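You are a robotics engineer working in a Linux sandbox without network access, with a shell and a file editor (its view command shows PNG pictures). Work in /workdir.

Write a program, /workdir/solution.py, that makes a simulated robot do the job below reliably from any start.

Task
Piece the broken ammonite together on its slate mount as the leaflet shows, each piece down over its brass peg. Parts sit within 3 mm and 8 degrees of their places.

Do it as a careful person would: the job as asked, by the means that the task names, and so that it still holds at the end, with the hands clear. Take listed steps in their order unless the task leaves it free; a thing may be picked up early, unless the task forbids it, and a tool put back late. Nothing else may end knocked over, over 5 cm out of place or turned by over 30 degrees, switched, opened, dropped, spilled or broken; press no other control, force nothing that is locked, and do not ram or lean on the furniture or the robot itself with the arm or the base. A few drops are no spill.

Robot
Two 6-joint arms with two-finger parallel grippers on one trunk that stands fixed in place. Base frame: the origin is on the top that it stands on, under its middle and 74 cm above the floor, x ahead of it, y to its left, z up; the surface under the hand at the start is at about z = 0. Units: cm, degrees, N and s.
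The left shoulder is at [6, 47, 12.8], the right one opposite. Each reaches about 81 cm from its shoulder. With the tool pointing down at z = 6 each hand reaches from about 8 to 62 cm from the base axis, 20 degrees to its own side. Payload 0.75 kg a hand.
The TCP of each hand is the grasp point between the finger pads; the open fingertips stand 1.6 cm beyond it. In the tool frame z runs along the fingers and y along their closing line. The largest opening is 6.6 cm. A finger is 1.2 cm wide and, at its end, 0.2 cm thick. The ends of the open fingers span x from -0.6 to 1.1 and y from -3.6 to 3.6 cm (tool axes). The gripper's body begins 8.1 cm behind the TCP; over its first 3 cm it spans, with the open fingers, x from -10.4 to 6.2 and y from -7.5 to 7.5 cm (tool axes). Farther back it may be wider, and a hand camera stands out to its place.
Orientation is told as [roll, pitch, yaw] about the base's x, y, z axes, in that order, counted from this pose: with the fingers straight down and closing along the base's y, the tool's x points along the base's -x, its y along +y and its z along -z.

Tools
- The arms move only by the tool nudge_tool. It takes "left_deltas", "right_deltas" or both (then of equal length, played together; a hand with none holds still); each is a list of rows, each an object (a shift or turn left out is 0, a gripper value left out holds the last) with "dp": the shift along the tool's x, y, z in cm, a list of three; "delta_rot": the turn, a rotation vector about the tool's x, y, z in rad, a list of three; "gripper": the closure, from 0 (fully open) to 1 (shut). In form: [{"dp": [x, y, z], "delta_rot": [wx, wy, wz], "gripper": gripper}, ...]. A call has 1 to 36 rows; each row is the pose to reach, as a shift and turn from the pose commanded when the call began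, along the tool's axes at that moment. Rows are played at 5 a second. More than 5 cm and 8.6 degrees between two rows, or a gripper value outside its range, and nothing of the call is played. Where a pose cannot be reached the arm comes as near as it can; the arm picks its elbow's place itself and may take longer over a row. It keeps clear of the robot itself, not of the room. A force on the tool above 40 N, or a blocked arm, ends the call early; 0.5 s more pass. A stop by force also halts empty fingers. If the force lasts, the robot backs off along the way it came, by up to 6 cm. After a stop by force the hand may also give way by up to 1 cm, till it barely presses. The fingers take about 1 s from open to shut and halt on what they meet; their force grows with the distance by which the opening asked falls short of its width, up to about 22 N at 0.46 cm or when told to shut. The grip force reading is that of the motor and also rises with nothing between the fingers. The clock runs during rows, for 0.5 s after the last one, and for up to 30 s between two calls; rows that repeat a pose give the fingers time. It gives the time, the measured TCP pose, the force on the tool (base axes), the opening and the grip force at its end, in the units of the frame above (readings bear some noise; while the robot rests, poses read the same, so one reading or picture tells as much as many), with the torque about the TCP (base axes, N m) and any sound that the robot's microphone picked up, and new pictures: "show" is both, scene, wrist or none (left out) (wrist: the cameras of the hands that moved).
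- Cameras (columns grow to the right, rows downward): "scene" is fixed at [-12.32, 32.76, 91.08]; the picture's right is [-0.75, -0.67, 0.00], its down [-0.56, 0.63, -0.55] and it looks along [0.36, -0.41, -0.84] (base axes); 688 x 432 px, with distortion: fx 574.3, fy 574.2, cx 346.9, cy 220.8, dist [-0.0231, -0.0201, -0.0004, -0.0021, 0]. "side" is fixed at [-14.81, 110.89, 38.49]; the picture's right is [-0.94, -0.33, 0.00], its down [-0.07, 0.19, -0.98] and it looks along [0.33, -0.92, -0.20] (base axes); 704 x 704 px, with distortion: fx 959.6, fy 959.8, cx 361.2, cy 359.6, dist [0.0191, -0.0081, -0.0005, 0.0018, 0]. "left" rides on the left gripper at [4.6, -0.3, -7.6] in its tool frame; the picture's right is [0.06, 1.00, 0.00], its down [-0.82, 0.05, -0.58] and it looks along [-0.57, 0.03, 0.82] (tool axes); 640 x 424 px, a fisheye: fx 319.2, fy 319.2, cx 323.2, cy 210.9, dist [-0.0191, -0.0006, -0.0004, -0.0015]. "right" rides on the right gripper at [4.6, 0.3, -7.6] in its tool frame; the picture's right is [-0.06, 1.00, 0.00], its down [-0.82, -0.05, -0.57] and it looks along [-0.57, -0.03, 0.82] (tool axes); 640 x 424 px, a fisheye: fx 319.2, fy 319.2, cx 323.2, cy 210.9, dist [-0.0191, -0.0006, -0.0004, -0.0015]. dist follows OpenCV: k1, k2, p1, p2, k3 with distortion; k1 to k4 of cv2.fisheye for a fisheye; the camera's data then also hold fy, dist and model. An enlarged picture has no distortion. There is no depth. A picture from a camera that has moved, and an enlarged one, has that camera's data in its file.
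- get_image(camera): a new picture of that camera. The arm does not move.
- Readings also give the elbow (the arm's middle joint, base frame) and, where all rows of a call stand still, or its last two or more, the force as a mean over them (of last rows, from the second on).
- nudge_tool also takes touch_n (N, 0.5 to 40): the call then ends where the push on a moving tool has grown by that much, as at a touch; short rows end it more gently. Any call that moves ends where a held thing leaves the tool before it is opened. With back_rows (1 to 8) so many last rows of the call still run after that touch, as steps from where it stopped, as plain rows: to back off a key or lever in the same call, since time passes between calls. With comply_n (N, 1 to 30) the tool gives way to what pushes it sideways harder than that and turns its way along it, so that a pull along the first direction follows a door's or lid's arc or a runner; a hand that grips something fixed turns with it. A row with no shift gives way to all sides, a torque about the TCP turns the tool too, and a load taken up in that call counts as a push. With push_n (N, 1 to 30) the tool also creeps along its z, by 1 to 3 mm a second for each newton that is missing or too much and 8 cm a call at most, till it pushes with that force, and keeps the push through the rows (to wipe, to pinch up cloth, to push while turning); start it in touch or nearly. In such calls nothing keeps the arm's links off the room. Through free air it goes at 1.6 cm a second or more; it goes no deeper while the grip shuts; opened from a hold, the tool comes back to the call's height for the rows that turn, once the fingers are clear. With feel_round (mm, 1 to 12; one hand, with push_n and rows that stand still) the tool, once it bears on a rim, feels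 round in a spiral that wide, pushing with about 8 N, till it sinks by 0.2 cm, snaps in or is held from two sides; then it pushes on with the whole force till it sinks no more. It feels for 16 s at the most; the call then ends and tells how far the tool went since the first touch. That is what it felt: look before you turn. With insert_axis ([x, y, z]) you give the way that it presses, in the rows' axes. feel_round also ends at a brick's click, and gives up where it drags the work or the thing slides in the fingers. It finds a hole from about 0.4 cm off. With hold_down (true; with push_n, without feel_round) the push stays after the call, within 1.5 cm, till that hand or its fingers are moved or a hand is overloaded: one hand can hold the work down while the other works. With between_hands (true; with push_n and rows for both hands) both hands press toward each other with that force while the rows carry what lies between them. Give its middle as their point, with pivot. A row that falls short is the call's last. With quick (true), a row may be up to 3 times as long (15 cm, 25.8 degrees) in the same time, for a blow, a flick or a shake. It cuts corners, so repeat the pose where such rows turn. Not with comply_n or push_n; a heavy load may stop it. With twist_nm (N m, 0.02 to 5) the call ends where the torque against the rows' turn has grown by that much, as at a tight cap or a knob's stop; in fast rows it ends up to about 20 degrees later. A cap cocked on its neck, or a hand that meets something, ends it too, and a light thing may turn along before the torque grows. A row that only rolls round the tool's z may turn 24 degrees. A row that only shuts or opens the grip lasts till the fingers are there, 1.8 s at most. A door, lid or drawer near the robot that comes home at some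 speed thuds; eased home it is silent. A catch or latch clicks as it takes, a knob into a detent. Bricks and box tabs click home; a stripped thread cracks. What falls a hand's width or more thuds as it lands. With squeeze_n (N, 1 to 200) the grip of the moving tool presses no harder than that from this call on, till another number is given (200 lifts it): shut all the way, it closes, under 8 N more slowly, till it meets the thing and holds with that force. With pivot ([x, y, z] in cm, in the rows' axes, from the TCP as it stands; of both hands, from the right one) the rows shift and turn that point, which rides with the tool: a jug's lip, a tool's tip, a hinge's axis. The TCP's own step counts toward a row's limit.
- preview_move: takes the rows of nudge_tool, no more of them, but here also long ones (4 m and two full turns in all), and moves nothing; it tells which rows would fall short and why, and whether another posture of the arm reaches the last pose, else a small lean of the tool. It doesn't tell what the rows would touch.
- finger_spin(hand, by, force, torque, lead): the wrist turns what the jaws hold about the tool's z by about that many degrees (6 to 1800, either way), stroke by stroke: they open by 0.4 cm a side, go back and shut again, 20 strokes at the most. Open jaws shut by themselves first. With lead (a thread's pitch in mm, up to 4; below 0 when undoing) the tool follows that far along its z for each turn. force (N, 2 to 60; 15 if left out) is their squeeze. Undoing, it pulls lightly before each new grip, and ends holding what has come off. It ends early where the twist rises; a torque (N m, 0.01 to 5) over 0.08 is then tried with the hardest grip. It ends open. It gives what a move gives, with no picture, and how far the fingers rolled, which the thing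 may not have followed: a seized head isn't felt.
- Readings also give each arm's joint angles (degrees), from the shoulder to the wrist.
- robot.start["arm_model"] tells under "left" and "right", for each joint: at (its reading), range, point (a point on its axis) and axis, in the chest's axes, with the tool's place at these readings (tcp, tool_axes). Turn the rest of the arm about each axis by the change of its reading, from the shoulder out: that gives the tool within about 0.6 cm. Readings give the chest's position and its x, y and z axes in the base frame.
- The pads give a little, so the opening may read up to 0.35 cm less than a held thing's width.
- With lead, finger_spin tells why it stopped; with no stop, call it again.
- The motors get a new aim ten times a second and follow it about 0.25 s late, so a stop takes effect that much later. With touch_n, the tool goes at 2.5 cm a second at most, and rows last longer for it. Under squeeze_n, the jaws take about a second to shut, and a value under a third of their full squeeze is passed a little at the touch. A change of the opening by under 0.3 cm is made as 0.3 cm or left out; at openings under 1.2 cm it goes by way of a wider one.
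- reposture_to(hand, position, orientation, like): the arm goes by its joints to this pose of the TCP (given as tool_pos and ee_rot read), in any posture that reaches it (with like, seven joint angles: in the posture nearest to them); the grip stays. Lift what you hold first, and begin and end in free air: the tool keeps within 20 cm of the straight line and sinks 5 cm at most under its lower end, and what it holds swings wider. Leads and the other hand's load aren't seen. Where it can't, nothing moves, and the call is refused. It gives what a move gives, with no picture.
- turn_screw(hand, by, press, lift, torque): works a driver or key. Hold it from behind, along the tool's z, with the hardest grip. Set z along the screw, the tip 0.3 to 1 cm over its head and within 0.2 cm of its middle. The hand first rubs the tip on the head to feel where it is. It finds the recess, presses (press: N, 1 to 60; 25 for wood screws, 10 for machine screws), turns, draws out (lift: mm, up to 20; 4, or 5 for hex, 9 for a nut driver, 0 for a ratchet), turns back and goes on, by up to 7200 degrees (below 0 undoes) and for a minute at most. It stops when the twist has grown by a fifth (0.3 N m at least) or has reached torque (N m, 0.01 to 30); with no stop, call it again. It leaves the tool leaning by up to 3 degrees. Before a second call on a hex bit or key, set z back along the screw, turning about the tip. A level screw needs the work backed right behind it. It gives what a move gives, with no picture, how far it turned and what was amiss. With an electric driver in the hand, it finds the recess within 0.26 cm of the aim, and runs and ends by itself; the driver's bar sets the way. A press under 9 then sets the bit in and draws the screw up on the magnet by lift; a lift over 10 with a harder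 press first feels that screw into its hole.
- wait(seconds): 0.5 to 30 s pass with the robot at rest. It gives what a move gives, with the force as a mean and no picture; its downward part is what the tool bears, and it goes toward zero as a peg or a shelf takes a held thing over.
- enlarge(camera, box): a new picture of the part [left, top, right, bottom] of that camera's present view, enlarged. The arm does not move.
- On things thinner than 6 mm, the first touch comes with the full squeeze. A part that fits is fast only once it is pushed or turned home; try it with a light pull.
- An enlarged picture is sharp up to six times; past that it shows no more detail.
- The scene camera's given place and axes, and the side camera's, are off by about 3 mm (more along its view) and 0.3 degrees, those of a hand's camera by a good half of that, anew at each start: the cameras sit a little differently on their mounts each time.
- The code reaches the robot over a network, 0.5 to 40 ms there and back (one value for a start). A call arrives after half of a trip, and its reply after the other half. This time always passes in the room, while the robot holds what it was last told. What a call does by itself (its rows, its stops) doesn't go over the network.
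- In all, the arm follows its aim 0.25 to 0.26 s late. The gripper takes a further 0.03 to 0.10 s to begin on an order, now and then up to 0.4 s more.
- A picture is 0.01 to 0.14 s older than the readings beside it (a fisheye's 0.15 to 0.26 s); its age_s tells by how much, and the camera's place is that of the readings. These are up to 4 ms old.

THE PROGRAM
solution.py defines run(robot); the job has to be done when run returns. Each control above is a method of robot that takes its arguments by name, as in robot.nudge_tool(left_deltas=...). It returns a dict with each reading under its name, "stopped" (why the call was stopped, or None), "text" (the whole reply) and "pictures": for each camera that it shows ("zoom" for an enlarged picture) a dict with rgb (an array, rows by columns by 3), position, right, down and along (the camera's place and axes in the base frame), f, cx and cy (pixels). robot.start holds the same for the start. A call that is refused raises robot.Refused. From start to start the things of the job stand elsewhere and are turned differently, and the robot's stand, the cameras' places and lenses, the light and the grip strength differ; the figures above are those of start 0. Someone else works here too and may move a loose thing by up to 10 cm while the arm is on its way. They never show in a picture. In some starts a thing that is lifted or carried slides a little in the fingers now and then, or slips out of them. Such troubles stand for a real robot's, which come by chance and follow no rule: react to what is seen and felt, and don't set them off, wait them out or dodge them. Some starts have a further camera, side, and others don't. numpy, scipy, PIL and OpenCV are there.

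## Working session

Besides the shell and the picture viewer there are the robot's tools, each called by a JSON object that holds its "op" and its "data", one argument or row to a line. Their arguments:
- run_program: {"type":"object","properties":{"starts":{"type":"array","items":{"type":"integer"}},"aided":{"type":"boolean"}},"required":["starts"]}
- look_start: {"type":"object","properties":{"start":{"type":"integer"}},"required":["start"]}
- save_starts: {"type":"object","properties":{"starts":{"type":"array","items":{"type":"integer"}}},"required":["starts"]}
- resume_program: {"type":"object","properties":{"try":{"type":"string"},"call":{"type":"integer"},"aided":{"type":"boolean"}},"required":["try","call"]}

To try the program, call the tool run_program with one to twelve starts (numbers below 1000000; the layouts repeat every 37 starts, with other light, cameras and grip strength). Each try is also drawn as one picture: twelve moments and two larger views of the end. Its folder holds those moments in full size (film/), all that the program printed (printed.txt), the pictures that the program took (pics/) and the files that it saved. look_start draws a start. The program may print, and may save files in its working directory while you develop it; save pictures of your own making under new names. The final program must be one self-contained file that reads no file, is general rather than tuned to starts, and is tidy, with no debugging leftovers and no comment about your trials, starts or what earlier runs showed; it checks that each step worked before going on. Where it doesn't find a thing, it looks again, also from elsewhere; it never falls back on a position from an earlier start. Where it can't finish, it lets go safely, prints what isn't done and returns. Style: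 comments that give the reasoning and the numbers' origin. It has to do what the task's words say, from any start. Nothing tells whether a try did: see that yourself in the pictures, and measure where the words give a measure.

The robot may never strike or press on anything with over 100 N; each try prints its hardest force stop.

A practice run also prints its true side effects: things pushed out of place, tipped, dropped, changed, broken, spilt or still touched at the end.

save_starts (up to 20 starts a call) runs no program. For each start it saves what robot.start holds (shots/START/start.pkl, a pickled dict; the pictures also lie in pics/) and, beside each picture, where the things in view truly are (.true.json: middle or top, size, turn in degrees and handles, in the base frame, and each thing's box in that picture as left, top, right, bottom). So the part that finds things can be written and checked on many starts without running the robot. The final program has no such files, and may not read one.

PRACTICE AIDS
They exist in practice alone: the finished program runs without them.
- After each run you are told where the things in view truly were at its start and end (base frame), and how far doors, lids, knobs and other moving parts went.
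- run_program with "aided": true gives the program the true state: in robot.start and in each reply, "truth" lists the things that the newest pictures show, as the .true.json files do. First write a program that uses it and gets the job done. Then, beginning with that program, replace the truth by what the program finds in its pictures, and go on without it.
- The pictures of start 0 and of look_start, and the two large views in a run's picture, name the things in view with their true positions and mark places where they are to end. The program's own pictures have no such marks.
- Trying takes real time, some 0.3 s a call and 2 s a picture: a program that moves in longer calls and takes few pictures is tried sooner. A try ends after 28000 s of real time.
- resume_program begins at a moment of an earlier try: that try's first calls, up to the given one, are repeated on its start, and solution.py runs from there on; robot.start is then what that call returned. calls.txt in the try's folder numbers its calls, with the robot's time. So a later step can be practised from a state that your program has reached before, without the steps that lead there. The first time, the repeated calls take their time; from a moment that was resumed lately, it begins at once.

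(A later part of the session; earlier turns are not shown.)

View /workdir/runs/043_start3022/film.png

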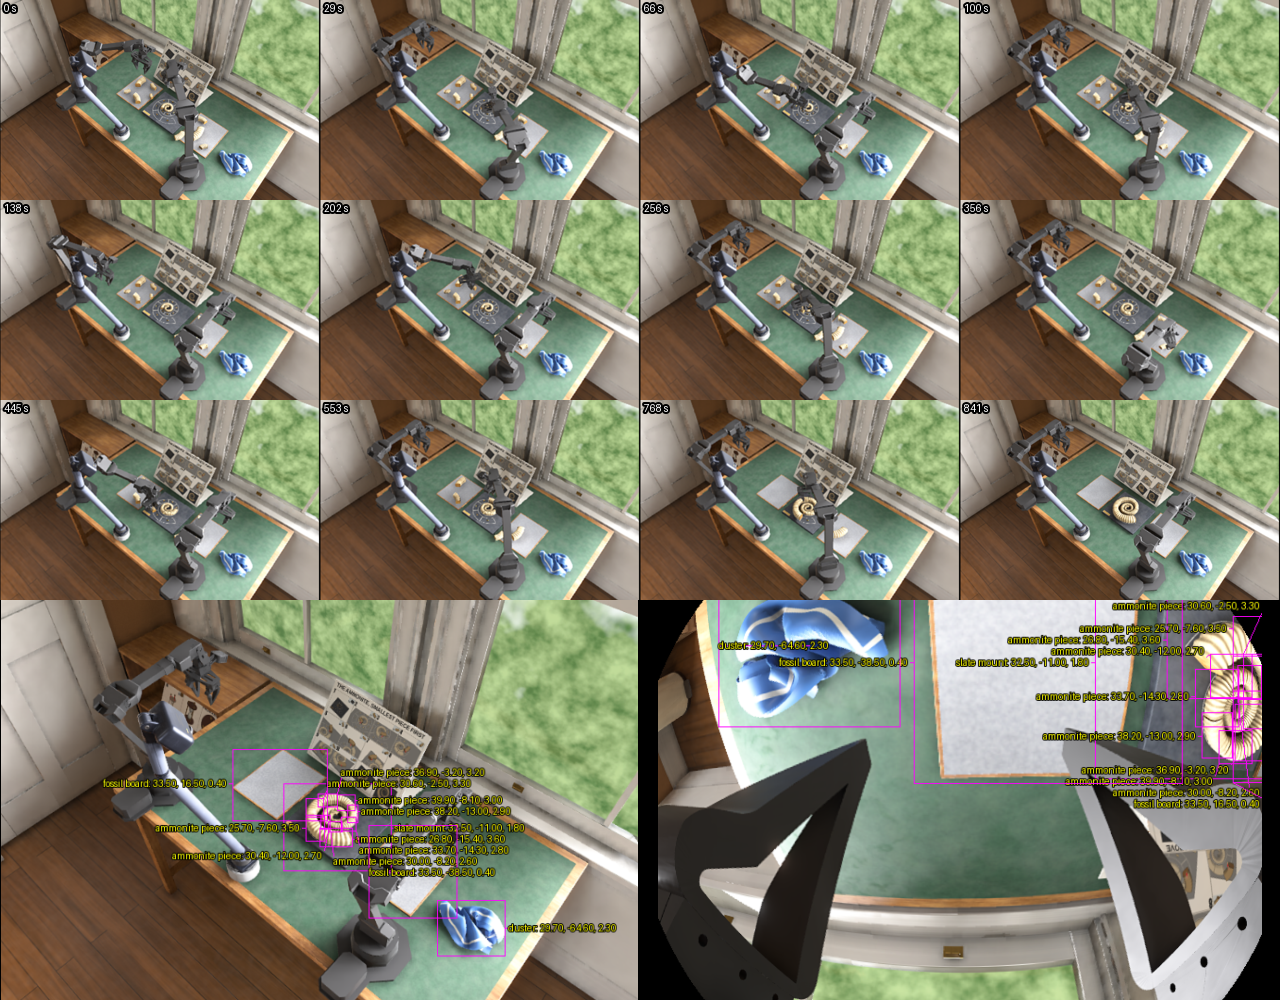

